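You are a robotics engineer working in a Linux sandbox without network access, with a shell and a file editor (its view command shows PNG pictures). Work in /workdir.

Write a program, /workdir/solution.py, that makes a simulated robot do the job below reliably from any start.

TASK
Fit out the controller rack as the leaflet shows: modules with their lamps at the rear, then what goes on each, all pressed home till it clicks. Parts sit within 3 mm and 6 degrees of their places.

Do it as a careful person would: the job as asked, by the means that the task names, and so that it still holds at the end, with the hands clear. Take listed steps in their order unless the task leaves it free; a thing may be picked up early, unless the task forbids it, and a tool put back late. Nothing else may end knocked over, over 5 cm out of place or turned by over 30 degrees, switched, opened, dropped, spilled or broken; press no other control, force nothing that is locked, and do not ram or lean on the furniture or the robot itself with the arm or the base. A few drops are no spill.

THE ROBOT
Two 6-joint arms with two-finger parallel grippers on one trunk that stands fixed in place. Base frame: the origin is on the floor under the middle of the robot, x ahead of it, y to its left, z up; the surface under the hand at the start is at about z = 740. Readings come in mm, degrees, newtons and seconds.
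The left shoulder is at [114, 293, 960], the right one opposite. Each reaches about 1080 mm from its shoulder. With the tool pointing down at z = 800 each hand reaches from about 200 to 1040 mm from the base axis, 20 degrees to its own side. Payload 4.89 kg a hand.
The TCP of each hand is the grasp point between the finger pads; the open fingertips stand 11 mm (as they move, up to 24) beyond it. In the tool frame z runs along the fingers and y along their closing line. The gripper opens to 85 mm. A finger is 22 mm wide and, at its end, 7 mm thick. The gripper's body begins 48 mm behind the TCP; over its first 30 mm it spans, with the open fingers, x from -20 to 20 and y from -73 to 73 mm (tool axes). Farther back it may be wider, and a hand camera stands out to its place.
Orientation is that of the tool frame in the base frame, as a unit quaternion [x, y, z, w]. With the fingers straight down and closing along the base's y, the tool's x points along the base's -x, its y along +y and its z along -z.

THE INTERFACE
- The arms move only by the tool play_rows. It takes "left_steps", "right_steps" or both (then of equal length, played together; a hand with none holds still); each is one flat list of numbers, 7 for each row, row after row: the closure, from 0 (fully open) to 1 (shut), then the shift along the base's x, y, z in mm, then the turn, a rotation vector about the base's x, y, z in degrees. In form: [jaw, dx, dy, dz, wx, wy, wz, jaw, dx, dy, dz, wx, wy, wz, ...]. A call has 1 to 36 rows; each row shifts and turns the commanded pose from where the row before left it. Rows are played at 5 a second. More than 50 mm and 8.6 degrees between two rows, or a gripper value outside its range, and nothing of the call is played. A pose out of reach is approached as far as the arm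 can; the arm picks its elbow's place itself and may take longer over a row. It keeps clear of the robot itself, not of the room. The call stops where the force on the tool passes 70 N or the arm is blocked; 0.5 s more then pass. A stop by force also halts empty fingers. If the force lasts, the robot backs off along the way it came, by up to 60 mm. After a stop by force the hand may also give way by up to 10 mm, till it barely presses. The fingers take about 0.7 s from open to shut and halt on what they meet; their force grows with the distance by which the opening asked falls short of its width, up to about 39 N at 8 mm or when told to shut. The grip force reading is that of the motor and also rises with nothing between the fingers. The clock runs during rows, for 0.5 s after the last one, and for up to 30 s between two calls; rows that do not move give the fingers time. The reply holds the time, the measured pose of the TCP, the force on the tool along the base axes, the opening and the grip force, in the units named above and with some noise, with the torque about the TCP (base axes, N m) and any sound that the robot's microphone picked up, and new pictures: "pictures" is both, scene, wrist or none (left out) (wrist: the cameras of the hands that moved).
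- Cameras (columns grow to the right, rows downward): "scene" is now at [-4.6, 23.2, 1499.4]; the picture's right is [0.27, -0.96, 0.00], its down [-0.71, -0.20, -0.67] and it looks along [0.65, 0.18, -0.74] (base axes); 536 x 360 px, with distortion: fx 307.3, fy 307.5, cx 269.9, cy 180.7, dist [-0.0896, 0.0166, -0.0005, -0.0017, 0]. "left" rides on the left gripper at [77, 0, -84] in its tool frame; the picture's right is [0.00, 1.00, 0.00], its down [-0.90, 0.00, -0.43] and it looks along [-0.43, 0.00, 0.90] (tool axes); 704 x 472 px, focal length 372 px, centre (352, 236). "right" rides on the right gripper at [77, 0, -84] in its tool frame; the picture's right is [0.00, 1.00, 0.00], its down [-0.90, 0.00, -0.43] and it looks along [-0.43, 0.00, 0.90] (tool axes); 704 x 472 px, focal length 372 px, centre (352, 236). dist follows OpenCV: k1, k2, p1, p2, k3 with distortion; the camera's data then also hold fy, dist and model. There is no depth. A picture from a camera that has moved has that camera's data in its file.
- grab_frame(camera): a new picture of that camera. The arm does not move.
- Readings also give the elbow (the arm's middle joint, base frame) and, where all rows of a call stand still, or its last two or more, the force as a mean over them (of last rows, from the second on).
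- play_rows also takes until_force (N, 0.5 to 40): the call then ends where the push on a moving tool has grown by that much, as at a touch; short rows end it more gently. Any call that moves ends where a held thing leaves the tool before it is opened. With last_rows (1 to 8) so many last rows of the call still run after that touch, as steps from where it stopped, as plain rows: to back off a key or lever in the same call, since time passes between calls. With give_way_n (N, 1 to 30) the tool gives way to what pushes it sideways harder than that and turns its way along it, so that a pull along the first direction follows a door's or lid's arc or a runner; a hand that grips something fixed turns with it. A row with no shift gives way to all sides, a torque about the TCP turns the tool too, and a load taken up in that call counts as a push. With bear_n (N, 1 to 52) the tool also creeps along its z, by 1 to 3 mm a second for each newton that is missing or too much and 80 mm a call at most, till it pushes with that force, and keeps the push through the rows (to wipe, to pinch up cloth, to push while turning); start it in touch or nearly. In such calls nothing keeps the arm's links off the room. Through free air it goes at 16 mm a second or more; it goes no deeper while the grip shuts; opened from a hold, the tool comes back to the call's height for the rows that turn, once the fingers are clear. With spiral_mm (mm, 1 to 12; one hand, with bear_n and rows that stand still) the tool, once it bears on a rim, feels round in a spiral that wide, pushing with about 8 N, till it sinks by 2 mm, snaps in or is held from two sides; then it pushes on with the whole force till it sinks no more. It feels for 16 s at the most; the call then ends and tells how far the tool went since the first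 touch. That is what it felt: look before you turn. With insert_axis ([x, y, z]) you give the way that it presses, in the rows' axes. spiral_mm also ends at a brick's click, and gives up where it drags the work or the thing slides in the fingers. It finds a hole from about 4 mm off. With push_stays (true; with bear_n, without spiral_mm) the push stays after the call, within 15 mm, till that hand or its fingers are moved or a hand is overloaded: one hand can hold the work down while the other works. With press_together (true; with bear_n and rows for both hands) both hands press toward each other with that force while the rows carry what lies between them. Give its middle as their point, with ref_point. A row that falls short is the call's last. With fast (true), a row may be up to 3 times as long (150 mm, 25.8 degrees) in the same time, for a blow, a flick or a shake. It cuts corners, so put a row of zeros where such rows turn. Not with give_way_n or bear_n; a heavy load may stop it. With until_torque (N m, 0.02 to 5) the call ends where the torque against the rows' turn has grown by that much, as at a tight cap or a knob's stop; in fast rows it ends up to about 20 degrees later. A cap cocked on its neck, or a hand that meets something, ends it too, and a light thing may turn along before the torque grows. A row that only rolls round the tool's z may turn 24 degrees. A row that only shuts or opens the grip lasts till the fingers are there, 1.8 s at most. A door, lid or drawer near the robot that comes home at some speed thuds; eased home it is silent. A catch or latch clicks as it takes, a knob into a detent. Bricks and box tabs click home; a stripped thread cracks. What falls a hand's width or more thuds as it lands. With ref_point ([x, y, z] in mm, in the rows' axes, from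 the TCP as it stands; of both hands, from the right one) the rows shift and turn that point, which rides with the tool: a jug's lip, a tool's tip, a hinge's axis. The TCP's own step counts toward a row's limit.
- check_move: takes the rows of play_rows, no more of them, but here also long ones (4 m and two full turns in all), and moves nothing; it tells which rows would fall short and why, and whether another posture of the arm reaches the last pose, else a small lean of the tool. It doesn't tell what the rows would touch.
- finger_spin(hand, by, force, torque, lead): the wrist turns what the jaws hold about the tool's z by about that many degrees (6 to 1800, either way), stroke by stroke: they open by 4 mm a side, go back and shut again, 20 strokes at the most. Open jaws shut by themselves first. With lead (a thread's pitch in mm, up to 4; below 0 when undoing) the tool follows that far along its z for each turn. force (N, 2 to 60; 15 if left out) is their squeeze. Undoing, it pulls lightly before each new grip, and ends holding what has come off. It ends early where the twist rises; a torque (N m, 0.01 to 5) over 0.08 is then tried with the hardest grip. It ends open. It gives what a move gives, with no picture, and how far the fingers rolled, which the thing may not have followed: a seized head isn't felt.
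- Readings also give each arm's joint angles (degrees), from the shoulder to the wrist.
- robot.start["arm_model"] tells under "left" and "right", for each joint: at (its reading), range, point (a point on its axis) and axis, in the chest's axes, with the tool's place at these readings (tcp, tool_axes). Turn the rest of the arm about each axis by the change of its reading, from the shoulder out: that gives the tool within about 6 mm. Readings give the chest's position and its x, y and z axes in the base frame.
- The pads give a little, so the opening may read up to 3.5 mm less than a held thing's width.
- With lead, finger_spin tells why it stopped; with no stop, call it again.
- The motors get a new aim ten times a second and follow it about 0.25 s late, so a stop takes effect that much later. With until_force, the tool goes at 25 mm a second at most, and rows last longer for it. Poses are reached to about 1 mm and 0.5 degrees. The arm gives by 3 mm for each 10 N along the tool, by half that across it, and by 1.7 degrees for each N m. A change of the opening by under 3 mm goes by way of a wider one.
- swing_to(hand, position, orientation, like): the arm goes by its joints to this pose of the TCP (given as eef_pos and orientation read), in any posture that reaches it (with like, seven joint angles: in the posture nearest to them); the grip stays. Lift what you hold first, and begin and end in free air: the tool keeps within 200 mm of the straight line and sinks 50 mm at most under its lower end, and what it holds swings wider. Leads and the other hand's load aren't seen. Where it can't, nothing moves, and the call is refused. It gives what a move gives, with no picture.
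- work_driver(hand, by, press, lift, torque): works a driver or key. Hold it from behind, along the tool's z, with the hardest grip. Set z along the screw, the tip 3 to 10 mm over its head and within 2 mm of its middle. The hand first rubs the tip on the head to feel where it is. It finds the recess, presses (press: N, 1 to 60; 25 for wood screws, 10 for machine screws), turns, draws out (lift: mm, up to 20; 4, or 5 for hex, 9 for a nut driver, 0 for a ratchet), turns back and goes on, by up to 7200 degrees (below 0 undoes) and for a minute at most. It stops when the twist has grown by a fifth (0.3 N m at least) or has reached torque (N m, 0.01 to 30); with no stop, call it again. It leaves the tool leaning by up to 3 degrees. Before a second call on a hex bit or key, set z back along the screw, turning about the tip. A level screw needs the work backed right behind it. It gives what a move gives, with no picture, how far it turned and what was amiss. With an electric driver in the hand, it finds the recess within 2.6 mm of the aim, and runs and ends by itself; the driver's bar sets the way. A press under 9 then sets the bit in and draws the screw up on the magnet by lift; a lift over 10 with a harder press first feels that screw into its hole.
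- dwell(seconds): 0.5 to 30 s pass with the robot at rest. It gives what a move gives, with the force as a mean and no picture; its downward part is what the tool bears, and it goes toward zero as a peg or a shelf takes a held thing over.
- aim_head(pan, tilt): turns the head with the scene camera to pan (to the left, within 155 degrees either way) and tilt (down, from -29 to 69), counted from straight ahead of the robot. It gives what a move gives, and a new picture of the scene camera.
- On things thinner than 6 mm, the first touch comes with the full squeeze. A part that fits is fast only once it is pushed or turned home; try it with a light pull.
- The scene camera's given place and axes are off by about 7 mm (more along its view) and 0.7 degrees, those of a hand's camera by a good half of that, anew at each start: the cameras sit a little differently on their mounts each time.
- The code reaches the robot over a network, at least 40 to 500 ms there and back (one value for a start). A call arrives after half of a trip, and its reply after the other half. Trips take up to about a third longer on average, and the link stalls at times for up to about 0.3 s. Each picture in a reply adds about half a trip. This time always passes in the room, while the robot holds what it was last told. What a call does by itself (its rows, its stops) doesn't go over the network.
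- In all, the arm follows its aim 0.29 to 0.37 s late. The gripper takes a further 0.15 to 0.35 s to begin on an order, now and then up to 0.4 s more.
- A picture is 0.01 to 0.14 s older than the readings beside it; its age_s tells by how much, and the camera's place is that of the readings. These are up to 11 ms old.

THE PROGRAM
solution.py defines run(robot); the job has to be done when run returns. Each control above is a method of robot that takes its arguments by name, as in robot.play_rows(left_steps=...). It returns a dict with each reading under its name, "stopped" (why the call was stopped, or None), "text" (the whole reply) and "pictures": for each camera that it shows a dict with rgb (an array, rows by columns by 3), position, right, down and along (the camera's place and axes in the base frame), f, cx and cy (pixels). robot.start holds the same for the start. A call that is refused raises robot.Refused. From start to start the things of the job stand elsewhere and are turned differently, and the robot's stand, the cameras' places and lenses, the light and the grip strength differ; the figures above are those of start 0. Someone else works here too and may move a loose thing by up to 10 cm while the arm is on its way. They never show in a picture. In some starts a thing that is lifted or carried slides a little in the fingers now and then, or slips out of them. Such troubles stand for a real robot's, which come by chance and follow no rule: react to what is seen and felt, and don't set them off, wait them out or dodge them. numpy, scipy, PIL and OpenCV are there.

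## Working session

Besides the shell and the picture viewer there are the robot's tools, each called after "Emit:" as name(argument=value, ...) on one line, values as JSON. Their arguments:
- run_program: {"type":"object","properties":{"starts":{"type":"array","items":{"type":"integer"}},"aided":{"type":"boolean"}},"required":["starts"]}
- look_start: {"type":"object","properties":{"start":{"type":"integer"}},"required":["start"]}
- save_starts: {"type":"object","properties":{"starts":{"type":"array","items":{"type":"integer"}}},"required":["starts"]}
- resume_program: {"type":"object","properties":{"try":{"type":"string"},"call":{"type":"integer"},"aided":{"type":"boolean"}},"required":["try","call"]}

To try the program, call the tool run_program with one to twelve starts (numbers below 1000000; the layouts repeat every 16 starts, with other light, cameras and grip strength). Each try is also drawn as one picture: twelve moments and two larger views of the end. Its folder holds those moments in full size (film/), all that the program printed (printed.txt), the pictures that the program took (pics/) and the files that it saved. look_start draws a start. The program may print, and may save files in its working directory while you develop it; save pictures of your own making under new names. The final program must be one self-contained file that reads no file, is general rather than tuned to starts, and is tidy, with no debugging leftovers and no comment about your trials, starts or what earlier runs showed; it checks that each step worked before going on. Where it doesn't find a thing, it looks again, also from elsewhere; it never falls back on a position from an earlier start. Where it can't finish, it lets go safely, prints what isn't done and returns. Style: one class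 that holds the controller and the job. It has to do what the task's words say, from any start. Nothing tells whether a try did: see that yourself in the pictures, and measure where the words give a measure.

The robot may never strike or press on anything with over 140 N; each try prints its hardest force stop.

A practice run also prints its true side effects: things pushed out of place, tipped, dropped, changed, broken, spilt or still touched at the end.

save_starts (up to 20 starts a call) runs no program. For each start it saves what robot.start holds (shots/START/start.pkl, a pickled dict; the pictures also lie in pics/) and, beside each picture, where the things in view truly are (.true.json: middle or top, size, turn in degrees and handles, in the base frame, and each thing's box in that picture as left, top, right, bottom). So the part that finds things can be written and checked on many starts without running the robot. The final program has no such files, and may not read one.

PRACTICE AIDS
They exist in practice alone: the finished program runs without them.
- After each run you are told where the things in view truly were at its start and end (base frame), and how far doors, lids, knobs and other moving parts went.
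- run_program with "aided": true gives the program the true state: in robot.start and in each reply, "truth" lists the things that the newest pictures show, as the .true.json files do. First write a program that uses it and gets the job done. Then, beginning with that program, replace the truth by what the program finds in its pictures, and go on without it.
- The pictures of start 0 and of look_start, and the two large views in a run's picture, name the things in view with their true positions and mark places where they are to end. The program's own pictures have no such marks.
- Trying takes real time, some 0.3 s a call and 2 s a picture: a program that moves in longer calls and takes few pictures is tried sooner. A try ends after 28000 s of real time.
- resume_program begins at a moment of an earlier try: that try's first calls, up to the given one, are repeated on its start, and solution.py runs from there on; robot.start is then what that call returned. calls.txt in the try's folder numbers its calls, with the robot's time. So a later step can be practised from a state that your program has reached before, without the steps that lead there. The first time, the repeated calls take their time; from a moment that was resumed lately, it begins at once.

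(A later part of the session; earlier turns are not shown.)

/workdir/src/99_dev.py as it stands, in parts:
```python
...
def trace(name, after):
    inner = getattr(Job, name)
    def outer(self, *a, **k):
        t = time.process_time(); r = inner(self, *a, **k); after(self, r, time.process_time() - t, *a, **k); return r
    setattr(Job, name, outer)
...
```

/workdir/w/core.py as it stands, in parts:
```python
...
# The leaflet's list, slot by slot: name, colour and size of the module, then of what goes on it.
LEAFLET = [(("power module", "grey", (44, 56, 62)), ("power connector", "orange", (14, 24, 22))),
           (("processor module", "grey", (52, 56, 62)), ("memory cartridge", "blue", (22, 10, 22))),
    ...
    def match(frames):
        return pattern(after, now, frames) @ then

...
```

```bash
cd /workdir && cut -c1-230 runs/012_start0/trace.txt | grep -v "  fit \|shift\|^.*   ! {'until_force': 3" | sed -n 1,120p
```

```text
  37.2 c16 p8 calib right True 6 [595.1, -135.3, 739.3] -90.04 [1.3, -1.5, 2.7, -0.0, 0.0, 0.1, 0.5]
  64.5 c29 p14 calib left True 5 [594.8, -135.4, 739.3] -89.73 [2.1, 1.9, 0.2, 0.1, 0.3, -0.1, -0.8]
  86.5 c45 p22 surveyed t 70 []
 123.1 c49 p24 plan t 0.3 power module left HOME cost 3.2 w 44 open 60 rel 54 askew 0 tilt 0/0 at [0.0, 0.0, -6.0] target [594.0, -48.0, 794.0]
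 128.4 c52 p25   confirm True power module [619.0, 304.0, 781.0] yaw -131 tilt 0 | err [0.0, -0.3, -0.7] dyaw 0.7 true tilt 0 sup 0.89
 135.0 c55 p26   pick True w 43.9 gf 37.7 ([-0.2, 0.0, 0.1, 0.0, -0.1, 0.0], 'power module [619.0, 304.0, 781.0] yaw -131 tilt 0 | err [-0.0, -0.3, -0.7] dyaw -0.3 true tilt 0')
 140.5 c58 p27   grip True t 0.4 match 0.92 [0.0, 0.0, 0.0] power module [594.0, -50.0, 878.0] yaw -90 tilt 0 | err [-0.3, -0.6, -0.1] dyaw 0.3 true tilt 0
 147.3 c61 p27   line True [-0.2, -0.1, -0.0, -0.1, -0.1, 0.0]
 154.1 c67 p27    ! {}  ['heard: snap'] [594.8, -48.0, 810.4] [0.0, 0.7, 15.9] 43.9
 154.1 c67 p27   press True above 0.4
 158.8 c70 p27 transfer power module True SEATED
 165.3 c75 p29   rack t 0.3 pow[-0.4,-1.0,0.4]/0.0,0.0,0,0
 171.9 c79 p31 plan t 0.4 processor module left HOME cost 3.3 w 56 open 72 rel 66 askew 0 tilt 0/0 at [0.0, 0.0, 2.0] target [595.0, -103.0, 794.0]
 176.4 c82 p32   confirm True processor module [645.0, 124.0, 781.0] yaw 144 tilt 0 | err [0.3, -0.3, -0.7] dyaw -0.1 true tilt 0 sup 0.80
 182.3 c85 p33   pick True w 56.1 gf 38.6 ([-1.0, 0.0, 1.3, 0.0, -0.1, 0.0], 'processor module [646.0, 124.0, 781.0] yaw 144 tilt 0 | err [-0.2, -0.7, -0.7] dyaw -0.2 true tilt 0')
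 189.6 c88 p34   grip True t 0.5 match 0.81 [0.0, 0.0, -0.1] processor module [594.0, -104.0, 878.0] yaw -90 tilt 0 | err [-0.8, 0.3, -1.1] dyaw 0.3 true tilt 1
 196.5 c91 p34   line True [0.2, -0.2, -0.0, 0.3, 0.4, 0.0]
 203.4 c97 p34    ! {}  ['heard: snap'] [595.1, -103.5, 816.2] [-1.4, 2.2, 15.6] 56.1
 203.4 c97 p34   press True above -0.2
 207.7 c100 p34 transfer processor module True SEATED
 215.2 c105 p36   rack t 0.4 pow[-0.3,-1.1,1.1]/0.0,0.0,0,0 pro[-0.1,-0.7,0.8]/0.2,0.0,0,0
 221.9 c109 p38 plan t 0.4 input module left HOME cost 3.4 w 56 open 72 rel 66 askew 0 tilt 0/0 at [0.0, 0.0, 2.0] target [595.0, -147.0, 794.0]
 229.8 c112 p39   confirm True input module [633.0, 188.0, 781.0] yaw -90 tilt 0 | err [-0.5, -0.1, -0.7] dyaw 0.2 true tilt 0 sup 0.82
 235.5 c115 p40   pick True w 56.1 gf 38.3 ([0.4, 0.0, 0.9, 0.0, 0.3, 0.0], 'input module [632.0, 188.0, 781.0] yaw -90 tilt 0 | err [-0.7, -0.1, -0.7] dyaw -0.0 true tilt 0')
 241.2 c118 p41   grip True t 0.4 match 0.88 [-0.0, 0.2, 0.1] input module [594.0, -148.0, 878.0] yaw -89 tilt 0 | err [-0.5, -0.0, -1.3] dyaw 0.5 true tilt 0
 249.0 c122 p41   line True [0.1, -0.2, 0.2, -0.1, -0.1, 0.1]
 255.8 c128 p41    ! {}  ['heard: snap'] [594.8, -146.4, 815.7] [-0.6, 1.2, 16.0] 56.1
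 255.8 c128 p41   press True above -0.8
 260.5 c131 p41 transfer input module True SEATED
 268.0 c136 p43   rack t 0.4 pow[-0.3,-1.1,0.9]/0.0,0.0,0,0 pro[-0.2,-0.5,0.2]/0.2,0.0,0,0 inp[0.2,-0.8,1.2]/0.4,0.0,0,0
 276.0 c140 p45 plan t 0.3 output module left HOME cost 3.6 w 56 open 72 rel 66 askew 0 tilt 0/0 at [0.0, 0.0, 2.0] target [595.0, -176.0, 794.0]
 285.7 c143 p46   confirm True output module [535.0, 369.0, 781.0] yaw -21 tilt 0 | err [-0.2, -0.3, -0.7] dyaw 0.5 true tilt 0 sup 0.84
 291.3 c146 p47   pick True w 56.3 gf 37.8 ([0.7, 0.0, 0.2, 0.0, 0.0, 0.0], 'output module [535.0, 368.0, 781.0] yaw -20 tilt 0 | err [-0.5, 0.1, -0.7] dyaw -0.4 true tilt 0')
 298.1 c149 p48   grip True t 0.6 match 0.91 [0.0, 0.0, 0.0] output module [595.0, -175.0, 878.0] yaw -90 tilt 0 | err [-0.0, 0.0, -0.8] dyaw 0.2 true tilt 0
 307.1 c154 p48   line True [0.2, -0.5, -0.0, 0.1, -0.0, -0.1]
 314.0 c160 p48    ! {}  ['heard: snap'] [595.0, -174.3, 815.4] [-1.2, -0.7, 17.1] 56.3
 314.0 c160 p48   press True above 0.1
 318.7 c163 p48 transfer output module True SEATED
 326.2 c168 p50   rack t 0.6 pow[-0.2,-1.4,1.8]/0.0,0.0,0,0 pro[-0.2,-0.8,0.9]/0.2,0.0,0,0 inp[-0.2,-0.8,1.2]/0.4,0.0,0,0 out[-0.8,-0.7,0.6]/-0.4,0.0,0,0
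 333.3 c172 p52 plan t 0.6 analogue module left HOME cost 3.6 w 56 open 72 rel 66 askew 0 tilt 0/0 at [0.0, 0.0, 2.0] target [595.0, -205.0, 794.0]
 338.4 c175 p53   confirm True analogue module [598.0, 35.0, 781.0] yaw 108 tilt 0 | err [0.0, -0.6, -0.7] dyaw 0.4 true tilt 0 sup 0.81
 344.3 c178 p54   pick True w 55.9 gf 39.2 ([-0.2, 0.0, -0.2, 0.0, -0.2, 0.0], 'analogue module [598.0, 36.0, 781.0] yaw 108 tilt 0 | err [-0.8, -0.5, -0.7] dyaw -0.6 true tilt 1')
 352.5 c181 p55   grip True t 0.6 match 0.73 [-0.1, 14.6, 0.0] analogue module [594.0, -204.0, 864.0] yaw -90 tilt 0 | err [-0.6, -0.3, -0.6] dyaw 0.3 true tilt 1
 361.1 c186 p55   line True [0.4, -0.3, -0.4, 0.2, 0.3, 0.1]
 367.9 c192 p55    ! {}  ['heard: snap'] [594.5, -204.3, 829.4] [-1.5, 0.9, 16.4] 55.9
 367.9 c192 p55   press True above -0.2
 372.6 c195 p55 transfer analogue module True SEATED
 380.3 c200 p57   rack t 0.5 pow[-0.1,-1.0,1.2]/0.0,0.0,0,0 pro[-0.0,-0.5,0.7]/0.2,0.0,0,0 inp[0.1,-0.5,0.7]/0.4,0.0,0,0 out[-0.5,-0.3,0.6]/-0.4,0.0,0,0 ana[-0.2,-0.9,0.6]/-0.2,0.0,0,1
 387.2 c204 p59 plan t 0.3 counter module left HOME cost 3.6 w 56 open 72 rel 66 askew 0 tilt 0/0 at [0.0, 0.0, 2.0] target [595.0, -233.0, 794.0]
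 394.1 c207 p60   confirm True counter module [778.0, 242.0, 773.0] yaw 48 tilt 0 | err [0.1, 0.0, -0.7] dyaw 0.6 true tilt 0 sup 0.84
 399.9 c210 p61   pick True w 55.9 gf 38.6 ([0.2, 0.0, -0.3, 0.0, 0.0, 0.0], 'counter module [778.0, 242.0, 773.0] yaw 47 tilt 0 | err [-0.0, 0.1, -0.7] dyaw 0.5 true tilt 0')
 409.8 c213 p62   grip True t 0.5 match 0.74 [0.4, 10.2, 2.1] counter module [596.0, -233.0, 869.0] yaw -90 tilt 2 | err [-0.7, -0.5, -0.3] dyaw 0.1 true tilt 2
 418.3 c218 p62   line True [0.6, -0.1, 0.6, 0.0, 0.1, -0.1]
 425.1 c224 p62    ! {}  ['heard: snap'] [595.1, -233.5, 825.3] [-1.2, -0.2, 17.6] 55.9
 425.1 c224 p62   press True above 0.3
 429.5 c227 p62 transfer counter module True SEATED
 437.1 c232 p64   rack t 0.5 pow[-0.6,-0.7,0.5]/0.0,0.0,0,0 pro[-0.2,-0.5,0.6]/0.2,0.0,0,0 inp[0.2,-0.4,0.6]/0.4,0.0,0,0 out[-0.2,-0.4,0.4]/-0.4,0.0,0,0 ana[0.0,-1.1,1.1]/-0.2,0.0,0,1 cou[-0.3,-0.3,0.7]/0.0,0.0,0,0
 445.0 c236 p66 plan t 2.8 terminal block left bench cost 10.0 w 34 open 50 rel 44 askew 60 tilt 30/60 at [2.0, 0.0, 1.0] target [432.0, -40.0, 750.0]
 456.2 c239 p67   confirm True terminal block [681.0, 416.0, 745.0] yaw 158 tilt 90 | err [-1.0, 0.3, -0.7] dyaw 69.7 true tilt 90 sup 0.94
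 462.0 c242 p68   pick True w 33.9 gf 38.7 ([-1.0, 0.0, 0.3, 0.0, 0.2, 0.0], 'terminal block [682.0, 417.0, 745.0] yaw 25 tilt 90 | err [-0.4, -0.4, -0.7] dyaw 56.1 true tilt 90')
 469.0 c245 p69   grip True t 0.5 match 0.81 [0.0, 0.0, -0.1] terminal block [431.0, -41.0, 772.0] yaw 60 tilt 0 | err [-0.7, -1.2, 0.4] dyaw 0.2 true tilt 1
 473.9 c248 p69   line True [0.1, 0.3, 0.0, -0.3, -0.0, 0.2]
 481.0 c253 p69 transfer terminal block True 
 489.9 c258 p71 plan t 2.1 terminal block left HOME cost 3.5 w 12 open 28 rel 22 askew 0 tilt 0/0 at [0.0, 0.0, -0.0] target [590.0, -147.0, 836.0]
 496.7 c261 p72   confirm True terminal block [433.0, -39.0, 750.0] yaw -119 tilt 0 | err [0.5, 0.3, -0.7] dyaw 0.5 true tilt 0 sup 0.94
 502.5 c264 p73   pick True w 12.0 gf 38.4 ([-0.4, 0.0, -0.4, 0.0, -0.1, 0.0], 'terminal block [434.0, -38.0, 750.0] yaw -119 tilt 0 | err [-0.2, -0.1, -0.7] dyaw -0.2 true tilt 0')
 506.8 c267 p74   grip True t 0.3 match 0.78 [0.0, 0.0, 0.0] terminal block [591.0, -147.0, 874.0] yaw -90 tilt 0 | err [-0.3, -0.4, -0.9] dyaw -0.0 true tilt 0
 512.9 c271 p74   line True [0.3, 0.0, -0.2, -0.1, 0.3, 0.1]
 516.6 c274 p74    ! {}  ['heard: snap'] [590.4, -146.9, 860.0] [-2.5, 0.5, 5.0] 12.0
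 516.6 c274 p74   press True above 0.6
 520.9 c277 p74 transfer terminal block True SEATED
 527.4 c282 p76   rack t 0.9 pow[-0.5,-0.8,0.4]/0.0,0.0,0,0 pro[-0.1,-0.7,0.8]/0.2,0.0,0,0 inp[0.2,0.1,0.2]/0.4,0.0,0,0 out[-0.2,-0.3,0.1]/-0.4,0.0,0,0 ana[-0.2,-1.1,0.8]/-0.2,0.0,0,1 cou[-0.2,-0.5,0.6]/0.0,0.0,0,0 ter[0.4,-1.2,2.
 538.0 c288 p76   line True [-0.1, 0.2, -0.3, -0.2, 0.2, 0.2]
 549.5 c299 p76 PRESS_ON terminal block True
 555.8 c304 p78   rack t 1.0 pow[-0.3,-1.0,0.1]/0.0,0.0,0,0 pro[-0.2,-0.4,-0.5]/0.2,0.0,0,0 inp[-0.1,-0.3,0.6]/0.4,0.0,0,0 out[-0.1,-0.4,0.1]/-0.4,0.0,0,0 ana[-0.2,-1.3,1.0]/-0.2,0.0,0,1 cou[0.1,-0.5,0.2]/0.0,0.0,0,0 ter[-0.3,-0.7
 564.3 c308 p80 plan t 0.9 terminal block left HOME cost 5.0 w 34 open 50 rel 44 askew 15 tilt 15/15 at [6.0, 0.0, 1.0] target [591.0, -176.0, 836.0]
 571.0 c311 p81   confirm True terminal block [425.0, 389.0, 750.0] yaw 104 tilt 0 | err [0.1, -0.4, -0.7] dyaw -0.3 true tilt 0 sup 0.91
 576.9 c314 p82   pick True w 34.1 gf 39.0 ([0.3, 0.0, -0.3, 0.0, 0.0, 0.0], 'terminal block [425.0, 389.0, 750.0] yaw 104 tilt 0 | err [-0.2, -0.5, -0.7] dyaw -0.5 true tilt 0')
 583.9 c317 p83   grip True t 0.6 match 0.81 [0.0, 0.0, -0.0] terminal block [590.0, -177.0, 875.0] yaw 90 tilt 0 | err [-0.1, -0.8, -0.3] dyaw 0.2 true tilt 0
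 589.2 c320 p83   line True [-0.2, 0.1, 0.3, -0.1, 0.3, -0.1]
 591.9 c322 p83    ! {}  ['heard: snap'] [590.2, -175.8, 858.8] [-0.8, 1.5, 3.9] 34.1
 591.9 c322 p83   press True above 0.1
 596.2 c325 p83 transfer terminal block True SEATED
 604.6 c330 p85   rack t 1.0 pow[0.0,-1.3,1.1]/0.0,0.0,0,0 pro[-0.1,-0.7,0.4]/0.2,0.0,0,0 inp[-0.3,-0.4,0.7]/0.4,0.0,0,0 out[0.2,-0.6,0.7]/0.6,0.0,0,0 ana[-0.2,-1.1,0.8]/-0.2,0.0,0,1 cou[-0.2,-0.7,0.5]/0.0,0.0,0,0 ter[-0.4,-0.9,0.
 612.7 c334 p87 plan t 1.8 terminal block left HOME cost 4.4 w 34 open 50 rel 44 askew 0 tilt 0/0 at [0.0, 0.0, -0.0] target [590.0, -204.0, 836.0]
 621.4 c337 p88   confirm True terminal block [572.0, 199.0, 758.0] yaw -54 tilt 0 | err [-0.4, -0.4, -0.7] dyaw -0.3 true tilt 0 sup 0.94
 627.1 c340 p89   pick True w 34.1 gf 38.6 ([-0.8, 0.0, -0.2, 0.0, -0.1, 0.0], 'terminal block [572.0, 199.0, 758.0] yaw -54 tilt 0 | err [-0.1, -0.2, -0.7] dyaw -0.5 true tilt 0')
 633.0 c343 p90   grip True t 0.5 match 0.91 [0.0, 0.1, 0.3] terminal block [589.0, -205.0, 875.0] yaw -89 tilt 0 | err [0.1, -0.5, -0.8] dyaw -0.3 true tilt 0
 637.3 c345 p90   line True [-0.2, 0.2, -0.0, 0.1, 0.1, -0.0]
 640.0 c347 p90    ! {}  ['heard: snap'] [589.8, -205.2, 859.1] [-0.6, -1.3, 2.1] 34.1
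 640.0 c347 p90   press True above 0.5
 644.3 c350 p90 transfer terminal block True SEATED
 652.0 c355 p92   rack t 1.7 pow[-0.5,-1.1,0.7]/0.0,0.0,0,0 pro[-0.2,-0.5,-0.1]/0.2,0.0,0,0 inp[-0.4,-0.1,0.5]/0.4,0.0,0,0 out[0.4,-0.3,-0.3]/0.6,0.0,0,0 ana[0.3,-0.6,0.0]/-0.2,0.0,0,0 cou[-0.1,-0.3,0.0]/0.0,0.0,0,0 ter[-0.5,-1.2,
 660.1 c359 p94 plan t 1.6 terminal block left HOME cost 4.2 w 34 open 50 rel 44 askew 0 tilt 0/0 at [0.0, 0.0, -2.0] target [591.0, -233.0, 836.0]
 667.3 c362 p95   confirm True terminal block [715.0, 205.0, 750.0] yaw 138 tilt 0 | err [0.2, -0.6, -0.7] dyaw 0.1 true tilt 0 sup 0.94
 673.1 c365 p96   pick True w 34.4 gf 37.8 ([0.0, 0.0, 0.3, 0.0, -0.1, 0.0], 'terminal block [715.0, 205.0, 750.0] yaw 138 tilt 0 | err [0.1, -0.6, -0.7] dyaw -0.0 true tilt 0')
 680.6 c368 p97   grip True t 0.5 match 0.81 [0.0, 0.0, 0.4] terminal block [591.0, -234.0, 874.0] yaw -89 tilt 1 | err [-0.1, -0.7, -0.6] dyaw -0.4 true tilt 0
 685.9 c371 p97   line True [-0.3, -0.1, -0.1, -0.1, 0.1, 0.3]
 689.6 c374 p97    ! {}  ['heard: snap'] [590.5, -233.4, 857.8] [-0.7, 0.3, 3.1] 34.4
 689.6 c374 p97   press True above 0.2
 694.4 c377 p97 transfer terminal block True SEATED
 702.0 c382 p99   rack t 1.3 pow[-0.3,-0.9,0.4]/0.0,0.0,0,0 pro[-0.1,-0.4,0.3]/0.2,0.0,0,0 inp[-0.0,-0.0,-0.2]/0.4,0.0,0,0 out[0.2,-0.2,0.2]/0.6,0.0,0,0 ana[0.3,-0.7,0.6]/-0.2,0.0,0,0 cou[0.4,-0.2,0.1]/0.0,0.0,0,0 ter[-0.4,-0.8,0.
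 709.8 c386 p101 plan t 1.5 memory cartridge left HOME cost 3.5 w 10 open 26 rel 20 askew 0 tilt 0/0 at [0.0, 0.0, -0.0] target [590.0, -103.0, 836.0]
 715.7 c389 p102   confirm True memory cartridge [688.0, 1.0, 750.0] yaw 149 tilt 0 | err [-0.1, -0.1, -0.7] dyaw 1.1 true tilt 0 sup 0.92
 721.4 c392 p103   pick True w 10.1 gf 38.6 ([-0.2, 0.0, 0.5, 0.0, -0.0, 0.0], 'memory cartridge [688.0, 1.0, 750.0] yaw 149 tilt 0 | err [0.1, -0.8, -0.7] dyaw -0.1 true tilt 0')
 727.9 c395 p104   grip True t 0.3 match 0.82 [0.6, 1.4, 0.1] memory cartridge [590.0, -103.0, 874.0] yaw -89 tilt 0 | err [0.1, -0.2, 0.5] dyaw -0.4 true tilt 0
 732.9 c398 p104   line True [-0.1, 0.1, 0.1, -0.1, 0.1, 0.4]
 735.5 c400 p104    ! {}  ['heard: snap'] [590.3, -102.8, 862.8] [-0.7, 0.7, 4.8] 10.1
 735.5 c400 p104   press True above 1.1
 739.9 c403 p104 transfer memory cartridge True SEATED
 747.9 c408 p106   rack t 1.5 pow[-0.2,-1.0,0.8]/0.0,0.0,0,0 pro[-0.1,-0.7,0.8]/0.2,0.0,0,0 inp[-0.3,-0.0,0.3]/0.4,0.0,0,0 out[0.2,-0.3,0.4]/0.6,0.0,0,0 ana[-0.0,-0.6,0.7]/-0.2,0.0,0,0 cou[0.1,-0.3,0.3]/0.0,0.0,0,0 ter[-0.4,-0.9,0
 759.0 c414 p106   line True [-0.1, 0.1, -0.1, -0.0, 0.2, 0.1]
 772.8 c427 p106 PRESS_ON terminal block True
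 779.0 c432 p108   rack t 2.0 pow[-0.2,-0.9,1.1]/0.0,0.0,0,0 pro[-0.4,-0.3,0.1]/0.2,0.0,0,0 inp[-0.2,0.1,0.3]/0.4,0.0,0,0 out[-0.4,0.2,0.4]/-0.4,0.0,0,0 ana[-0.1,-0.6,1.3]/-0.2,0.0,0,0 cou[0.3,-0.1,0.1]/0.0,0.0,0,0 ter[-0.4,-0.8,0
 788.5 c436 p108   line True [0.2, 0.0, 0.4, -0.3, -0.2, -0.2]
 802.2 c449 p108 PRESS_ON terminal block True
 808.6 c454 p110   rack t 1.6 pow[0.1,-1.0,1.1]/0.0,0.0,0,0 pro[-0.0,-0.7,0.5]/0.2,0.0,0,0 inp[-0.1,-0.2,0.9]/0.4,0.0,0,0 out[-0.1,-0.1,0.6]/-0.4,0.0,0,0 ana[0.6,-0.4,1.1]/0.8,0.0,0,1 cou[0.3,-0.3,0.5]/0.0,0.0,0,0 ter[-0.2,-1.1,0.
 820.9 c461 p110   line True [-0.3, 0.1, -0.2, -0.3, -0.3, 0.2]
 835.7 c475 p110 PRESS_ON terminal block True
 842.0 c480 p112   rack t 1.4 pow[-0.1,-1.1,1.4]/0.0,0.0,0,0 pro[-0.2,-0.6,0.8]/0.2,0.0,0,0 inp[-0.3,-0.0,0.8]/0.4,0.0,0,0 out[-0.0,-0.0,0.8]/0.6,0.0,0,0 ana[0.6,-0.2,0.7]/0.8,0.0,0,1 cou[-0.3,-0.3,1.0]/0.0,0.0,0,0 ter[-0.5,-1.0,0
```

```bash
cd /workdir && cat > w/tv.py <<'E'
"""tv.py RUN [from to] : condensed trace"""
import sys,re
f=open(f'/workdir/runs/{sys.argv[1]}/trace.txt').read().splitlines()
a,b=(float(sys.argv[2]),float(sys.argv[3])) if len(sys.argv)>3 else (0,1e9)
full=len(sys.argv)>4
def short(l):
    l=re.sub(r'(\d)\.0\b',r'\1',l); l=l.replace(', ',',').replace('-0,','0,').replace('-0]','0]')
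    for x,y in (('terminal block','TB'),(' module',''),('memory cartridge','cart'),('power connector','conn'),('true tilt','tt'),('heard: ',''),('until_force','uf')): l=l.replace(x,y)
    return re.sub(' +',' ',l).strip()
for l in f:
    m=re.match(r'\s*([\d.]+) c',l)
    if not m: print(l[:150]); continue
    if not a<=float(m.group(1))<=b: continue
    s=short(l)
    if ' rack t' in s:
        items=re.findall(r'(\w{3})\[([^\]]*)\](?:/(\S+))?',s); out=[]
        for n,o,t in items:
            o=list(map(float,o.split(','))); tt=list(map(float,t.split(','))) if t else [0]*4
            if (o[0]**2+o[1]**2)**.5>1.7 or o[2]>1.7 or abs(tt[0])>1.5 or tt[2]>0 or tt[3]>1: out.append(f'{n}{o}/{t}'.replace(' ',''))
        if out or full: print(' '.join(s.split()[:3]),'rack',*out)
        continue
    if not full:
        if re.search(r' (fit|shift|line True|confirm True|pick True|press True|grip True) ',s) or "'snap'" in s or "{'uf': 3}" in s or 'SEATED' in s: continue
        if ' plan t' in s: s=re.sub(r' (open|rel) \d+| at \S+| t [\d.]+','',s)
    print(s[:200])
E
python w/tv.py 012_start0 700 1000; echo; python w/tv.py 012_start3
```

```text
709.8 c386 p101 plan cart left HOME cost 3.5 w 10 askew 0 tilt 0/0 target [590,-103,836]
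747.9 c408 p106 rack ter[0.8,-1.6,2.4]/0.6,-1,0,0
772.8 c427 p106 PRESS_ON TB True
779 c432 p108 rack ter[-0.7,-1.7,6.1]/-0.2,-1,0,0
802.2 c449 p108 PRESS_ON TB True
808.6 c454 p110 rack ter[-1.4,-1.5,5.5]/-0.4,0,0,0
835.7 c475 p110 PRESS_ON TB True
842 c480 p112 rack ter[0.0,-1.4,5.8]/0.8,-1,0,1
866.9 c499 p112 PRESS_ON TB True
881.2 c508 p116 plan conn left HOME cost 3.5 w 14 askew 0 tilt 0/0 target [590,-48,836]
921.4 c530 p121 rack ter[1.9,-1.0,1.6]/0.6,-1,0,0 pow[-0.2,-1.7,-0.6]/0,-1,0,0
949.5 c552 p121 PRESS_ON TB True
955.6 c557 p123 rack ter[-2.4,-1.3,5.5]/-0.4,0,0,1

38.6 c16 p8 calib right True 6 [594.8,-84.9,739.2] -90.04 [0,-0.1,-2.2,-0.1,-0.1,0.1,0.8]
66 c29 p14 calib left True 6 [594.8,-84.4,740.3] -89.95 [-1.3,-0.6,6.4,-0.3,-0.5,-0.1,-0.5]
89.2 c45 p22 surveyed t 34 []
126.3 c49 p24 plan power left HOME cost 3.2 w 44 askew 0 tilt 0/0 target [595,3,795]
179.4 c80 p31 plan processor left HOME cost 3.2 w 56 askew 0 tilt 0/0 target [595,-52,795]
235.8 c111 p38 plan input left HOME cost 3.4 w 56 askew 0 tilt 0/0 target [595,-96,795]
293 c141 p45 plan output left HOME cost 3.5 w 56 askew 0 tilt 0/0 target [595,-125,795]
348.3 c170 p52 plan analogue left HOME cost 3.6 w 56 askew 0 tilt 0/0 target [595,-154,795]
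413.6 c210 p60 plan counter left HOME cost 3.6 w 56 askew 0 tilt 0/0 target [595,-182,795]
489.4 c257 p69 plan TB left bench cost 3.9 w 22 askew 90 tilt 0/0 target [433,12,746]
532.8 c276 p72 transfer TB True
545.7 c281 p74 plan TB left bench cost 10.2 w 34 askew 45 tilt 45/45 target [433,12,751]
579.3 c297 p77 transfer TB True
592.9 c302 p79 plan TB left HOME cost 3.4 w 12 askew 0 tilt 0/0 target [591,-96,837]
640.2 c332 p85 rack pro[-0.1,-1.1,2.0]/0.2,0,0,1 out[-0.3,-1.3,2.1]/-0.4,0,0,0 ter[0.2,-1.9,0.8]/0.4,-2,0,1
664.8 c350 p85 PRESS_ON processor True
686.7 c366 p85 PRESS_ON output True
704.3 c375 p89 plan TB left HOME cost 4.7 w 34 askew 0 tilt 18/0 target [590,-125,837]
742.8 c398 p92 press False above -2.1
780 c424 p94 PRESS_ON TB True
786.8 c429 p96 rack ter[0.2,-2.2,4.4]/0.4,-1,0,0
812.4 c448 p96 PRESS_ON TB True
826.8 c457 p100 plan TB left HOME cost 4.4 w 34 askew 0 tilt 0/0 target [590,-154,837]
865.6 c480 p103 press False above -0.2
878.2 c488 p105 rack ter[-0.4,-2.1,6.6]/0.6,-1,0,0
907.2 c510 p105 PRESS_ON TB True
925.6 c525 p105 PRESS_ON TB True
932.1 c530 p107 rack ter[-0.4,-1.3,5.8]/0.6,0,0,0 ter[-3.2,-1.8,5.8]/-1.2,-1,0,1
962.6 c553 p107 PRESS_ON TB True
987.5 c574 p107 PRESS_ON TB True
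994 c579 p109 rack ter[-0.1,-0.1,0.6]/-0.4,0,1,1
1002.5 c583 p111 plan TB left HOME cost 4.5 w 34 askew 0 tilt 0/0 target [590,-181,837]
1045.9 c607 p116 rack ter[-0.2,-0.1,0.4]/-0.4,0,1,1
1055.2 c611 p118 plan cart left HOME cost 3.5 w 10 askew 0 tilt 0/0 target [590,-52,837]
1090.1 c633 p121 press False above -0.1
1103.3 c641 p123 rack ter[0.0,0.0,0.5]/-0.4,0,1,1
1128.9 c658 p123 PRESS_ON cart True
1137.4 c663 p125 rack ter[-0.2,-0.1,0.2]/0.6,0,1,1
1145.6 c667 p127 plan conn left HOME cost 3.5 w 14 askew 0 tilt 0/0 target [591,3,837]
1194.4 c695 p133 rack ter[0.1,-1.4,4.4]/0.4,-1,0,0 ter[0.1,-0.2,0.3]/0.6,0,1,1
1220.1 c713 p133 PRESS_ON TB True
1227 c718 p135 rack ter[-0.1,0.1,-0.5]/0.6,0,1,1
```

```bash
cd /workdir && python w/tv.py 012_start9
```

```text
36.1 c16 p8 calib right True 6 [745.3,-134.1,739.2] -90.00 [1,0.8,0.6,0,-0.3,-0.5,2.1]
59.3 c29 p14 calib left True 6 [745.5,-134.3,739] -89.86 [0.9,1.2,7.5,-0.2,0.3,-0.1,-2.4]
79 c45 p22 surveyed t 54 []
115.2 c49 p24 plan power left HOME cost 3.2 w 44 askew 0 tilt 0/0 target [745,-47,794]
163.3 c80 p31 plan processor left HOME cost 4.1 w 56 askew 0 tilt 0/0 target [745,-102,794]
213.9 c112 p38 plan input left HOME cost 3.4 w 56 askew 0 tilt 0/0 target [746,-146,794]
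283.5 c163 p45 LOST input [582,-51,852]
283.5 c163 p45 transfer input False
298.4 c170 p48 surveyed t 2 []
306.2 c174 p50 plan input left HOME cost 3.4 w 56 askew 0 tilt 0/0 target [746,-146,794]
372.7 c223 p57 ! {} ['pop'] [582.1,-55.6,813.8] [-0.3,0,-0.8] 55.8
379.6 c227 p57 LOST input [580,-54,852]
379.6 c227 p57 transfer input False
390.5 c234 p60 surveyed t 2 []
397.2 c238 p62 plan input left HOME cost 3.9 w 56 askew 0 tilt 0/0 target [746,-146,794]
466.8 c289 p69 LOST input [583,-56,851]
466.8 c289 p69 transfer input False
486.2 c297 p72 surveyed t 2 []
493.3 c301 p74 plan input left HOME cost 1.3 w 56 askew 0 tilt 0/0 target [746,-146,794]
506.1 c308 p76 TRAVEL FAILED left [746,-146,897] [162.5,-91.5,83.3,0.1,0,0]
515.7 c313 p76 LOST input [567,-70,850]
515.7 c313 p76 transfer input False
533.4 c321 p79 surveyed t 2 []
541.4 c325 p81 plan input left HOME cost 2 w 56 askew 0 tilt 0/0 target [746,-146,794]
614.2 c376 p88 LOST input [583,-55,851]
614.2 c376 p88 transfer input False
636 c384 p91 surveyed t 2 []
644.9 c388 p93 plan input left HOME cost 1.9 w 56 askew 0 tilt 0/0 target [746,-146,794]
658.3 c395 p95 TRAVEL FAILED left [746,-146,896] [165.6,-92.5,83.6,0.2,0.3,-0.2]
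668.1 c400 p95 LOST input [569,-62,851]
668.1 c400 p95 transfer input False
684.3 c408 p98 surveyed t 2 []
694 c412 p100 plan input left HOME cost 2.1 w 56 askew 0 tilt 0/0 target [746,-146,794]
768.5 c466 p107 LOST input [576,-54,852]
768.5 c466 p107 transfer input False
782.3 c473 p110 surveyed t 2 []
794.3 c477 p112 plan input left HOME cost 0.2 w 56 askew 0 tilt 0/0 target [746,-146,794]
832.2 c500 p116 ! {} ['pop'] [743.3,-147.7,822.2] [-0.5,1,8.2] 55.8
865.5 c527 p119 LOST input [585,-56,850]
865.5 c527 p119 transfer input False
878.1 c534 p122 surveyed t 1 []
888.5 c538 p124 plan input left HOME cost 1.1 w 56 askew 0 tilt 0/0 target [746,-146,794]
962.5 c592 p131 LOST input [568,-53,852]
962.5 c592 p131 transfer input False
974.1 c599 p134 surveyed t 1 []
983.6 c603 p136 plan input left HOME cost 1.3 w 56 askew 0 tilt 0/0 target [746,-146,794]
998 c610 p138 TRAVEL FAILED left [746,-145,895] [176.4,-91.9,83,0.1,0,0]
1007.1 c615 p138 LOST input [584,-57,850]
1007.1 c615 p138 transfer input False
1018 c622 p141 surveyed t 1 []
1026.6 c626 p143 plan input left HOME cost 1.7 w 56 askew 0 tilt 0/0 target [746,-146,794]
1039.4 c633 p145 TRAVEL FAILED left [746,-146,897] [162,-88.6,84.2,0.2,0.4,-0.2]
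1048.4 c638 p145 LOST input [582,-70,851]
1048.4 c638 p145 transfer input False
1062.5 c645 p148 surveyed t 1 []
1070.1 c649 p150 plan input left HOME cost 0.7 w 56 askew 0 tilt 0/0 target [746,-146,794]
1082.3 c656 p152 TRAVEL FAILED left [746,-146,894] [165,-75.4,83.4,0.1,0.2,-0.8]
1091.8 c661 p152 LOST input [576,-54,852]
1091.8 c661 p152 transfer input False
1105 c668 p155 surveyed t 1 []
1113.4 c672 p157 plan output left HOME cost 3.6 w 56 askew 15 tilt 15/15 target [746,-175,794]
1183.8 c723 p164 LOST output [585,-150,854]
1183.8 c723 p164 transfer output False
1194.5 c730 p167 surveyed t 2 []
1201.6 c734 p169 plan output left HOME cost 3.6 w 56 askew 15 tilt 15/15 target [746,-175,794]
1215 c741 p170 LOST output [584,-165,770]
1215 c741 p170 pick False w 72.2 gf 0 False
1215 c741 p170 transfer output False
1230.6 c748 p173 surveyed t 3 []
1237.2 c752 p175 plan output left HOME cost 2.4 w 56 askew 15 tilt 15/15 target [746,-175,794]
1309.8 c805 p182 LOST output [566,-149,852]
1309.8 c805 p182 transfer output False
1334 c814 p185 surveyed t 2 []
1340.6 c818 p187 plan output left HOME cost 0.9 w 22 askew 0 tilt 0/0 target [746,-175,794]
1355.5 c825 p189 TRAVEL FAILED left [733,-175,898] [177.9,-9.6,82.8,-0.1,0,-0.9]
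1364.1 c830 p189 LOST output [554,-169,858]
1364.1 c830 p189 transfer output False
1380.9 c838 p192 surveyed t 2 []
1388.9 c842 p194 plan output left HOME cost 2.6 w 56 askew 15 tilt 15/15 target [746,-175,794]
1457.5 c892 p201 LOST output [584,-149,854]
1457.5 c892 p201 transfer output False
1479.5 c900 p204 surveyed t 2 []
1488.4 c904 p206 plan output left HOME cost 2.9 w 56 askew 15 tilt 15/15 target [746,-175,794]
1552.9 c951 p213 LOST output [566,-149,855]
1552.9 c951 p213 transfer output False
1552.9 c951 p213 CAPPED
```

```bash
cd /workdir && python w/tv.py 012_start9 113 262 full | cut -c1-170
```

```text
115.2 c49 p24 fit power [784,304,781] yaw -90 tilt 0 | err [0.7,0.8,-1] dyaw 0.2 tt 0 q 0.82 ev 1.42
115.2 c49 p24 plan t 0.2 power left HOME cost 3.2 w 44 open 60 rel 54 askew 0 tilt 0/0 at [0,0,-6] target [745,-47,794]
120.7 c52 p25 confirm True power [784,304,781] yaw -90 tilt 0 | err [0.6,0.9,-1] dyaw 0.2 tt 0 sup 0.74
126.8 c55 p26 pick True w 44.2 gf 43.2 ([1.5,0,0.5,0,-0.1,0],'power [784,304,781] yaw -90 tilt 0 | err [0.6,0.4,-1] dyaw 0.4 tt 0')
132 c58 p27 grip True t 0.4 match 0.93 [0,0,0] power [746,-46,878] yaw -90 tilt 0 | err [1.1,1,-1.1] dyaw -0.1 tt 0
139.4 c62 p27 line True [-0.1,-0.2,0.6,-0.3,0,-0.3]
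140.9 c63 p27 shift [0,0,-8.6] F [2.4,0.6,5.1] at [0.1,0.2,5.5]
141.9 c64 p27 shift [0.4,0,-2.2] F [2.1,2.4,10.5] at [0,0.2,5]
142.8 c65 p27 shift [0.4,0.4,-2.2] F [0.2,2.6,12] at [0.2,0,3.8]
143.8 c66 p27 shift [0,0.4,-2.2] F [-0.6,2.5,15.2] at [0.4,0.1,3.2]
144.7 c67 p27 shift [0,0.4,-2.2] F [-4,2.9,13.4] at [0.3,0.1,2.7]
145.6 c68 p27 ! {} ['snap'] [746.5,-47.8,810.1] [0.4,-3.2,14.5] 44.2
145.6 c68 p27 shift [-0.7,0.5,-2.2] F [0.4,-3.2,14.5] at [0.3,0.1,-0.2]
145.6 c68 p27 press True above -0.2
146.6 c69 p27 shift [0,0,6.9] F [2.5,-4.2,4.3] at [0.3,0.2,-0.1]
149.9 c71 p27 transfer power True SEATED
155.9 c76 p29 rack
163.3 c80 p31 fit processor [812,75,781] yaw -93 tilt 0 | err [0,1.2,-1] dyaw 0.5 tt 0 q 0.74 ev 1.74
163.3 c80 p31 plan t 0.3 processor left HOME cost 4.1 w 56 open 72 rel 66 askew 0 tilt 0/0 at [-12,0,2] target [745,-102,794]
171.1 c83 p32 confirm True processor [812,75,781] yaw -94 tilt 0 | err [0.3,1,-1] dyaw 0.5 tt 0 sup 0.64
176.7 c86 p33 pick True w 56.2 gf 43.5 ([-1,0,-2.1,0,-0.1,0],'processor [813,75,781] yaw -93 tilt 0 | err [1.2,1,-1] dyaw 0.5 tt 0')
181.1 c89 p34 grip True t 0.5 match 0.84 [0,0,0] processor [748,-101,880] yaw -90 tilt 0 | err [1.1,1.7,-1.2] dyaw -0.2 tt 0
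189.6 c94 p34 line True [-0.5,-0.6,0.7,-0.1,0.3,0.2]
191.2 c95 p34 shift [0,0,-8.7] F [-0.5,2.6,6.2] at [0.4,0.5,5.5]
192.1 c96 p34 shift [0,0.4,-2.2] F [-0.4,2.5,9] at [0.5,0.5,5.2]
193 c97 p34 shift [0,0.4,-2.2] F [0,4,10.9] at [0,0.6,4.5]
194 c98 p34 shift [0,0.7,-2.2] F [-2,4,12.9] at [0.1,0.6,3.9]
194.9 c99 p34 shift [0,0.7,-2.2] F [-4.4,1.3,17.3] at [0.2,0.8,3.2]
195.9 c100 p34 ! {} ['snap'] [744.9,-90.9,812.6] [-1.5,1.1,14.6] 56.2
195.9 c100 p34 shift [-0.7,0,-2.2] F [-1.5,1.1,14.6] at [0.1,0.6,0.1]
195.9 c100 p34 press True above 0.1
196.8 c101 p34 shift [0,0,6.9] F [4.5,-2.7,3.3] at [0.1,0.7,0]
200.5 c103 p34 transfer processor True SEATED
208 c108 p36 rack
213.9 c112 p38 fit input [737,139,781] yaw -20 tilt 0 | err [0.7,0.6,-1] dyaw 0.1 tt 0 q 0.79 ev 1.79
213.9 c112 p38 plan t 0.3 input left HOME cost 3.4 w 56 open 72 rel 66 askew 0 tilt 0/0 at [0,0,2] target [746,-146,794]
218.8 c115 p39 confirm True input [737,139,781] yaw -20 tilt 0 | err [0.6,0.6,-1] dyaw 0.4 tt 0 sup 0.82
225 c118 p40 pick True w 56.1 gf 43.7 ([-2.3,0,-0.4,0,-0.2,0],'input [736,138,781] yaw -20 tilt 0 | err [0.4,1,-1] dyaw 0.5 tt 0')
230.4 c121 p41 grip True t 0.4 match 0.85 [-0.1,0.1,0] input [748,-148,878] yaw -90 tilt 0 | err [0.6,0.2,-0.9] dyaw 0.1 tt 1
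237.7 c125 p41 line True [-0.1,0.2,0.1,0.3,-0.1,0]
239.3 c126 p41 shift [0,0,-8] F [-2.5,-2.2,5.5] at [-0.4,-0.1,5.8]
240.2 c127 p41 shift [0,0,1.9] F [-3.4,-3,3.6] at [-0.3,0,5.9]
241.4 c129 p42 grip True t 0.5 match 0.59 [-0.3,-0.2,-0.6] input [747,-144,806] yaw -90 tilt 0 | err [-0.1,0.8,-1.1] dyaw 0.2 tt 1
245.2 c132 p42 line True [0.2,-0.2,0,0.2,0.1,0]
246.9 c133 p42 shift [0,0,-8] F [1.6,0.4,5.2] at [-0.5,-0.3,6]
247.9 c134 p42 shift [0,0,1.8] F [1.7,-1.5,4.1] at [-0.5,-0.3,5.9]
249 c136 p43 grip True t 0.4 match 0.59 [0,0,0] input [745,-146,805] yaw -90 tilt 1 | err [0.8,0.8,-1.4] dyaw 0.2 tt 1
254.7 c141 p43 line True [0.4,-0.3,0.3,-0.3,-0.2,-0.6]
256.2 c142 p43 shift [0,0,-8.3] F [-1.1,4.6,7.9] at [0.9,-1.6,6.6]
257.1 c143 p43 shift [0,0,3.2] F [0,5.4,2.4] at [1,-1.7,6.6]
258.3 c145 p44 grip True t 0.4 match 0.63 [0,0,0] input [746,-149,807] yaw -90 tilt 0 | err [0.8,0.7,-1] dyaw -0.3 tt 1
```

View /workdir/runs/012_start9/film.png

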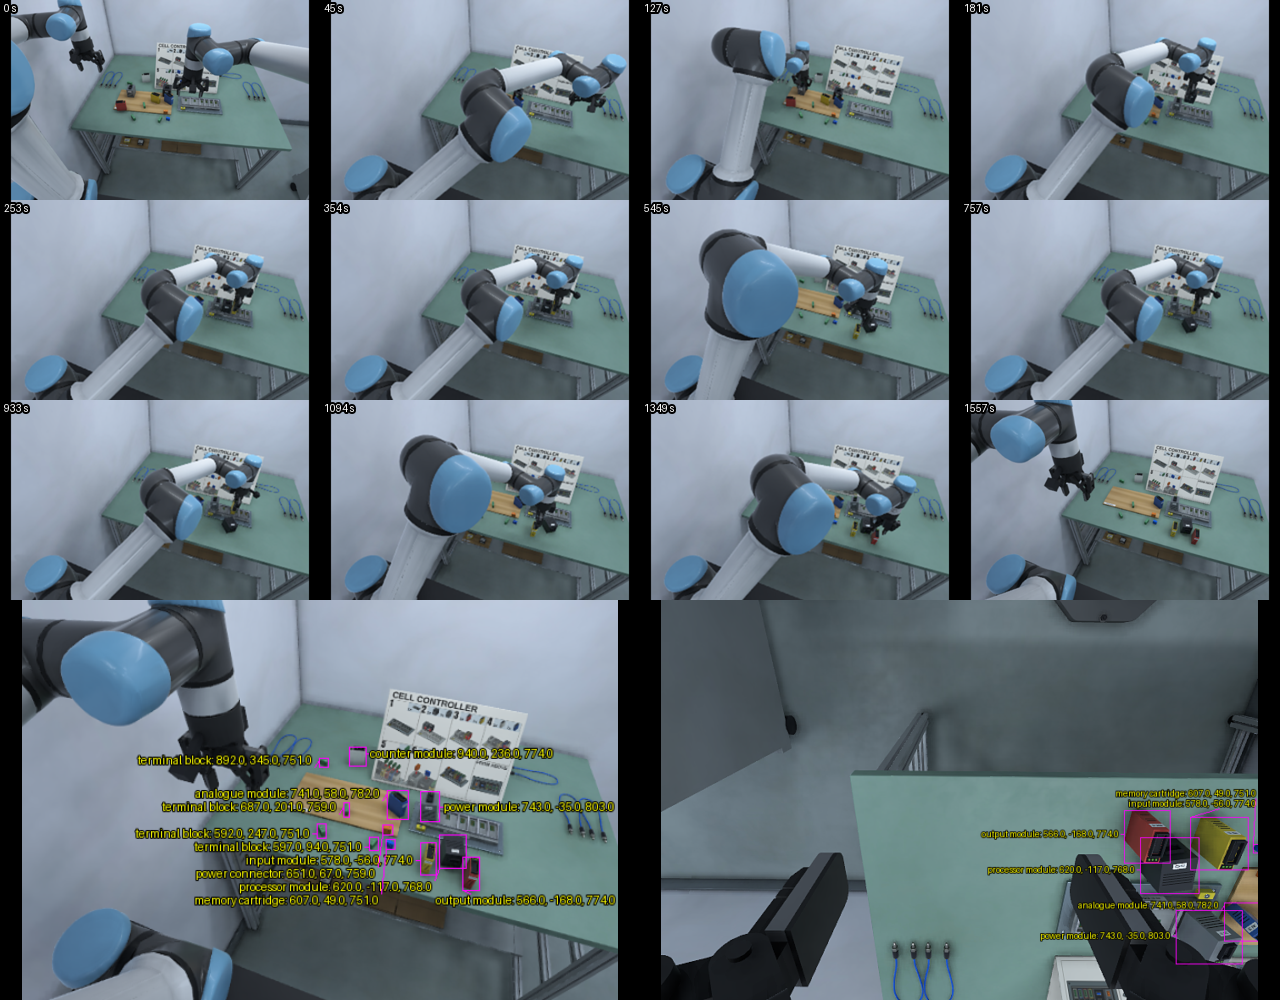

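```bash
cd /workdir && cat > w/ins.py <<'E'
"""insertion table"""
import sys,re,glob
for run in sys.argv[1:]:
    cur=None; print(run)
    for l in open(f'/workdir/runs/{run}/trace.txt'):
        if ' plan t' in l:
            m=re.search(r'plan t \S+ (\w+) \w+ (\w)\w+ (\w+) cost \S+ w (\d+).*askew (\d+)',l); cur=m and m.group(3)=='HOME' and [l.split()[0],m.group(1)[:4],m.group(2),'w'+m.group(4),'a'+m.group(5)]; 
        elif cur:
            if ' line ' in l: cur.append('|'); n=0
            m=re.search(r'shift \[(.*?)\] F \[(.*?)\] at \[(.*?)\]',l)
            if m:
                s,F,at=[list(map(float,g.split(','))) for g in m.groups()]
                if s[2]<0: cur.append('%.1f:%.0f'%(at[2],F[2])+('(%.0f,%.0f)'%tuple(F[:2]) if n==0 else '')); n+=1
            if 'snap' in l: cur.append('SNAP')
            if 'pop' in l: cur.append('POP')
            if 'transfer' in l: print(' ',' '.join(cur)[:175],'OK' if 'SEATED' in l else 'FAIL'); cur=None
E
python w/ins.py 012_start0 012_start3 012_start12 012_start4 | cut -c1-190
```

```text
012_start0
  123.1 powe l w44 a0 | 5.7:6(-1,0) 5.3:8 4.5:11 4.0:14 3.2:17 SNAP 0.4:16 OK
  171.9 proc l w56 a0 | 5.4:7(-3,4) 4.9:10 3.9:12 3.4:14 3.1:17 SNAP -0.2:16 OK
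  221.9 inpu l w56 a0 | 5.0:7(-2,1) 4.6:10 3.8:12 3.3:16 2.4:18 SNAP -0.8:16 OK
  276.0 outp l w56 a0 | 5.5:9(-3,4) 5.2:11 4.2:12 3.8:16 3.1:19 SNAP 0.1:17 OK
  333.3 anal l w56 a0 | 5.5:8(-3,1) 4.9:10 4.3:11 3.8:14 3.3:18 SNAP -0.2:16 OK
  387.2 coun l w56 a0 | 5.7:8(-4,1) 5.2:11 4.6:13 4.2:15 3.5:18 SNAP 0.3:18 OK
  489.9 term l w12 a0 | 2.4:-1(-0,2) 1.0:3 SNAP 0.6:5 OK
  564.3 term l w34 a15 | 1.4:-0(-0,1) SNAP 0.1:4 OK
  612.7 term l w34 a0 | 1.4:-0(-1,-0) SNAP 0.5:2 OK
  660.1 term l w34 a0 | 1.9:-1(-0,1) 1.1:3 SNAP 0.2:3 OK
  709.8 memo l w10 a0 | 2.2:1(0,-0) SNAP 1.1:5 OK
  881.2 powe l w14 a0 | 0.9:2(0,-0) SNAP 0.0:2 OK
012_start3
  126.3 powe l w44 a0 | 5.5:5(-1,2) 4.8:10 4.0:11 3.1:15 SNAP -0.2:13 OK
  179.4 proc l w56 a0 | 5.6:6(-1,2) 4.9:10 3.7:12 3.3:16 SNAP 0.4:12 OK
  235.8 inpu l w56 a0 | 5.7:6(-0,-1) 5.2:9 4.2:12 3.8:14 3.4:18 SNAP -0.0:14 OK
  293.0 outp l w56 a0 | 5.0:9(-0,5) 4.3:11 3.4:16 3.0:18 SNAP -0.2:17 OK
  348.3 anal l w56 a0 | 6.1:5(-1,-4) | 5.2:7(-1,4) 4.8:11 4.2:14 3.2:16 SNAP 0.8:14 OK
  413.6 coun l w56 a0 | 5.8:6(-3,1) | 5.9:6(2,1) | 5.6:6(0,-2) 5.3:9 4.2:12 3.7:14 2.8:18 SNAP -0.2:17 OK
  592.9 term l w12 a0 | 4.6:7(-2,1) | 2.6:1(3,1) SNAP 0.4:3 OK
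  704.3 term l w34 a0 | SNAP 0.2:0(-1,-1) -0.5:2 -0.5:6 -0.6:8 -0.6:14 -0.6:19 -0.8:22 -1.0:27 -2.1:27 OK
  826.8 term l w34 a0 | SNAP 0.4:-1(1,1) 0.4:3 0.4:6 0.4:12 0.2:16 0.1:20 0.0:24 0.0:27 -0.2:30 OK
  1002.5 term l w34 a0 | 1.0:2(-1,-0) SNAP -0.1:5 OK
  1055.2 memo l w10 a0 | SNAP 0.3:1(-1,1) -0.0:5 -0.0:9 -0.0:13 -0.0:16 -0.1:20 -0.1:23 -0.1:31 OK
  1145.6 powe l w14 a0 | 5.7:11(-6,1) | 1.0:-1(1,-0) SNAP -0.3:4 OK
012_start12
  112.1 powe l w44 a0 | 5.6:6(-2,1) 5.4:8 4.4:11 3.8:15 3.4:17 SNAP 0.3:15 OK
  164.8 proc l w56 a0 | 5.2:5(0,2) 4.8:8 4.2:11 3.5:14 3.1:16 SNAP -0.2:14 OK
  215.2 inpu l w56 a0 | 5.7:7(-2,2) 5.4:10 4.5:12 3.8:16 SNAP 1.4:14 OK
  265.9 outp l w56 a0 | 5.8:8(-2,0) 5.4:11 4.4:13 3.9:15 3.5:17 SNAP 0.3:15 OK
  319.4 anal l w56 a0 | 5.9:7(-2,2) | 6.3:5(-3,-2) | 6.2:6(2,2) | 5.8:7(-3,4) 5.3:10 4.4:11 3.7:15 3.3:17 SNAP -0.0:15 OK
  404.6 coun l w56 a0 | 5.6:7(-2,3) 5.3:10 4.5:12 4.1:14 3.4:18 SNAP 0.3:15 OK
  460.7 term l w12 a15 | SNAP 0.9:1(-4,-1) 0.8:6 0.8:10 0.6:14 0.5:18 0.5:22 0.4:28 0.4:32 OK
  544.2 term l w34 a0 | 4.1:2(-2,1) SNAP POP | 2.2:1(2,-0) SNAP 0.5:3 OK
  720.0 term l w34 a0 | 4.1:5(-1,0) | 3.7:6(1,0) SNAP 0.1:3 OK
  803.3 term l w34 a0 | 4.6:7(-2,1) | 4.8:6(-1,1) | 4.8:7(-2,0) | 6.0:8(-1,0) | 5.4:7(-1,-1) FAIL
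  895.2 term l w34 a0 | 3.6:5(-1,2) SNAP -0.1:3 OK
  1105.4 memo l w10 a0 | 1.3:-0(-0,-0) SNAP 0.3:3 OK
  1151.4 powe l w14 a0 | 1.3:-0(-1,0) SNAP 0.1:4 OK
012_start4
  125.2 powe l w44 a0 | 6.0:6(0,2) | 5.9:5(-3,-2) | 5.6:5(5,0) 5.1:8 3.8:13 2.9:17 SNAP 0.0:13 OK
  194.7 proc l w56 a0 | 5.0:8(-1,1) 4.2:10 3.7:13 3.0:15 SNAP 0.0:13 OK
  252.1 inpu l w56 a0 | 5.7:7(-2,3) 5.2:12 4.2:14 3.6:17 SNAP 0.3:13 OK
  305.2 outp l w56 a0 | 6.2:6(-1,1) | 6.0:6(2,0) | 6.5:9(-4,1) | 5.8:6(0,-2) 5.3:10 4.4:12 4.0:15 SNAP 0.7:13 OK
  389.8 anal l w56 a0 | 5.8:7(-3,2) 5.3:10 4.5:13 4.1:15 3.3:17 SNAP 0.1:15 OK
  447.1 coun l w56 a15 FAIL
  496.5 coun l w56 a15 FAIL
  542.5 coun l w56 a15 FAIL
  602.8 coun l w56 a15 FAIL
  656.7 coun l w56 a15 FAIL
  716.7 coun l w56 a0 | 5.8:7(-3,-2) 5.4:10 4.7:13 4.0:15 3.6:16 SNAP -0.0:16 OK
  771.7 term l w12 a0 | 1.5:1(-0,-1) SNAP 0.7:3 OK
  825.6 term l w34 a0 FAIL
  873.7 term l w34 a0 | 4.2:7(-1,-0) | 4.0:6(1,1) | 4.1:6(-0,-2) | 5.7:7(0,-0) | 5.7:9(-1,0) POP FAIL
  973.8 term l w34 a0 | 1.5:1(1,-0) SNAP 0.5:5 OK
  1281.5 term l w34 a0 | 4.7:6(-2,0) | SNAP 0.4:-1(1,-0) 0.4:5 0.4:7 0.3:10 0.3:14 0.3:18 0.2:22 0.1:26 0.1:31 OK
  1383.6 term l w34 a0 | 4.6:5(-2,0) | 3.5:4(-1,-0) 0.6:3 SNAP -0.2:6 OK
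  1445.3 memo l w10 a0 | 0.9:2(-1,-0) SNAP -0.0:5 OK
  1494.2 powe l w14 a15 | SNAP 0.6:2(-2,-0) 0.6:5 0.6:12 0.5:15 0.5:19 0.5:24 0.5:30 0.3:34 OK
```

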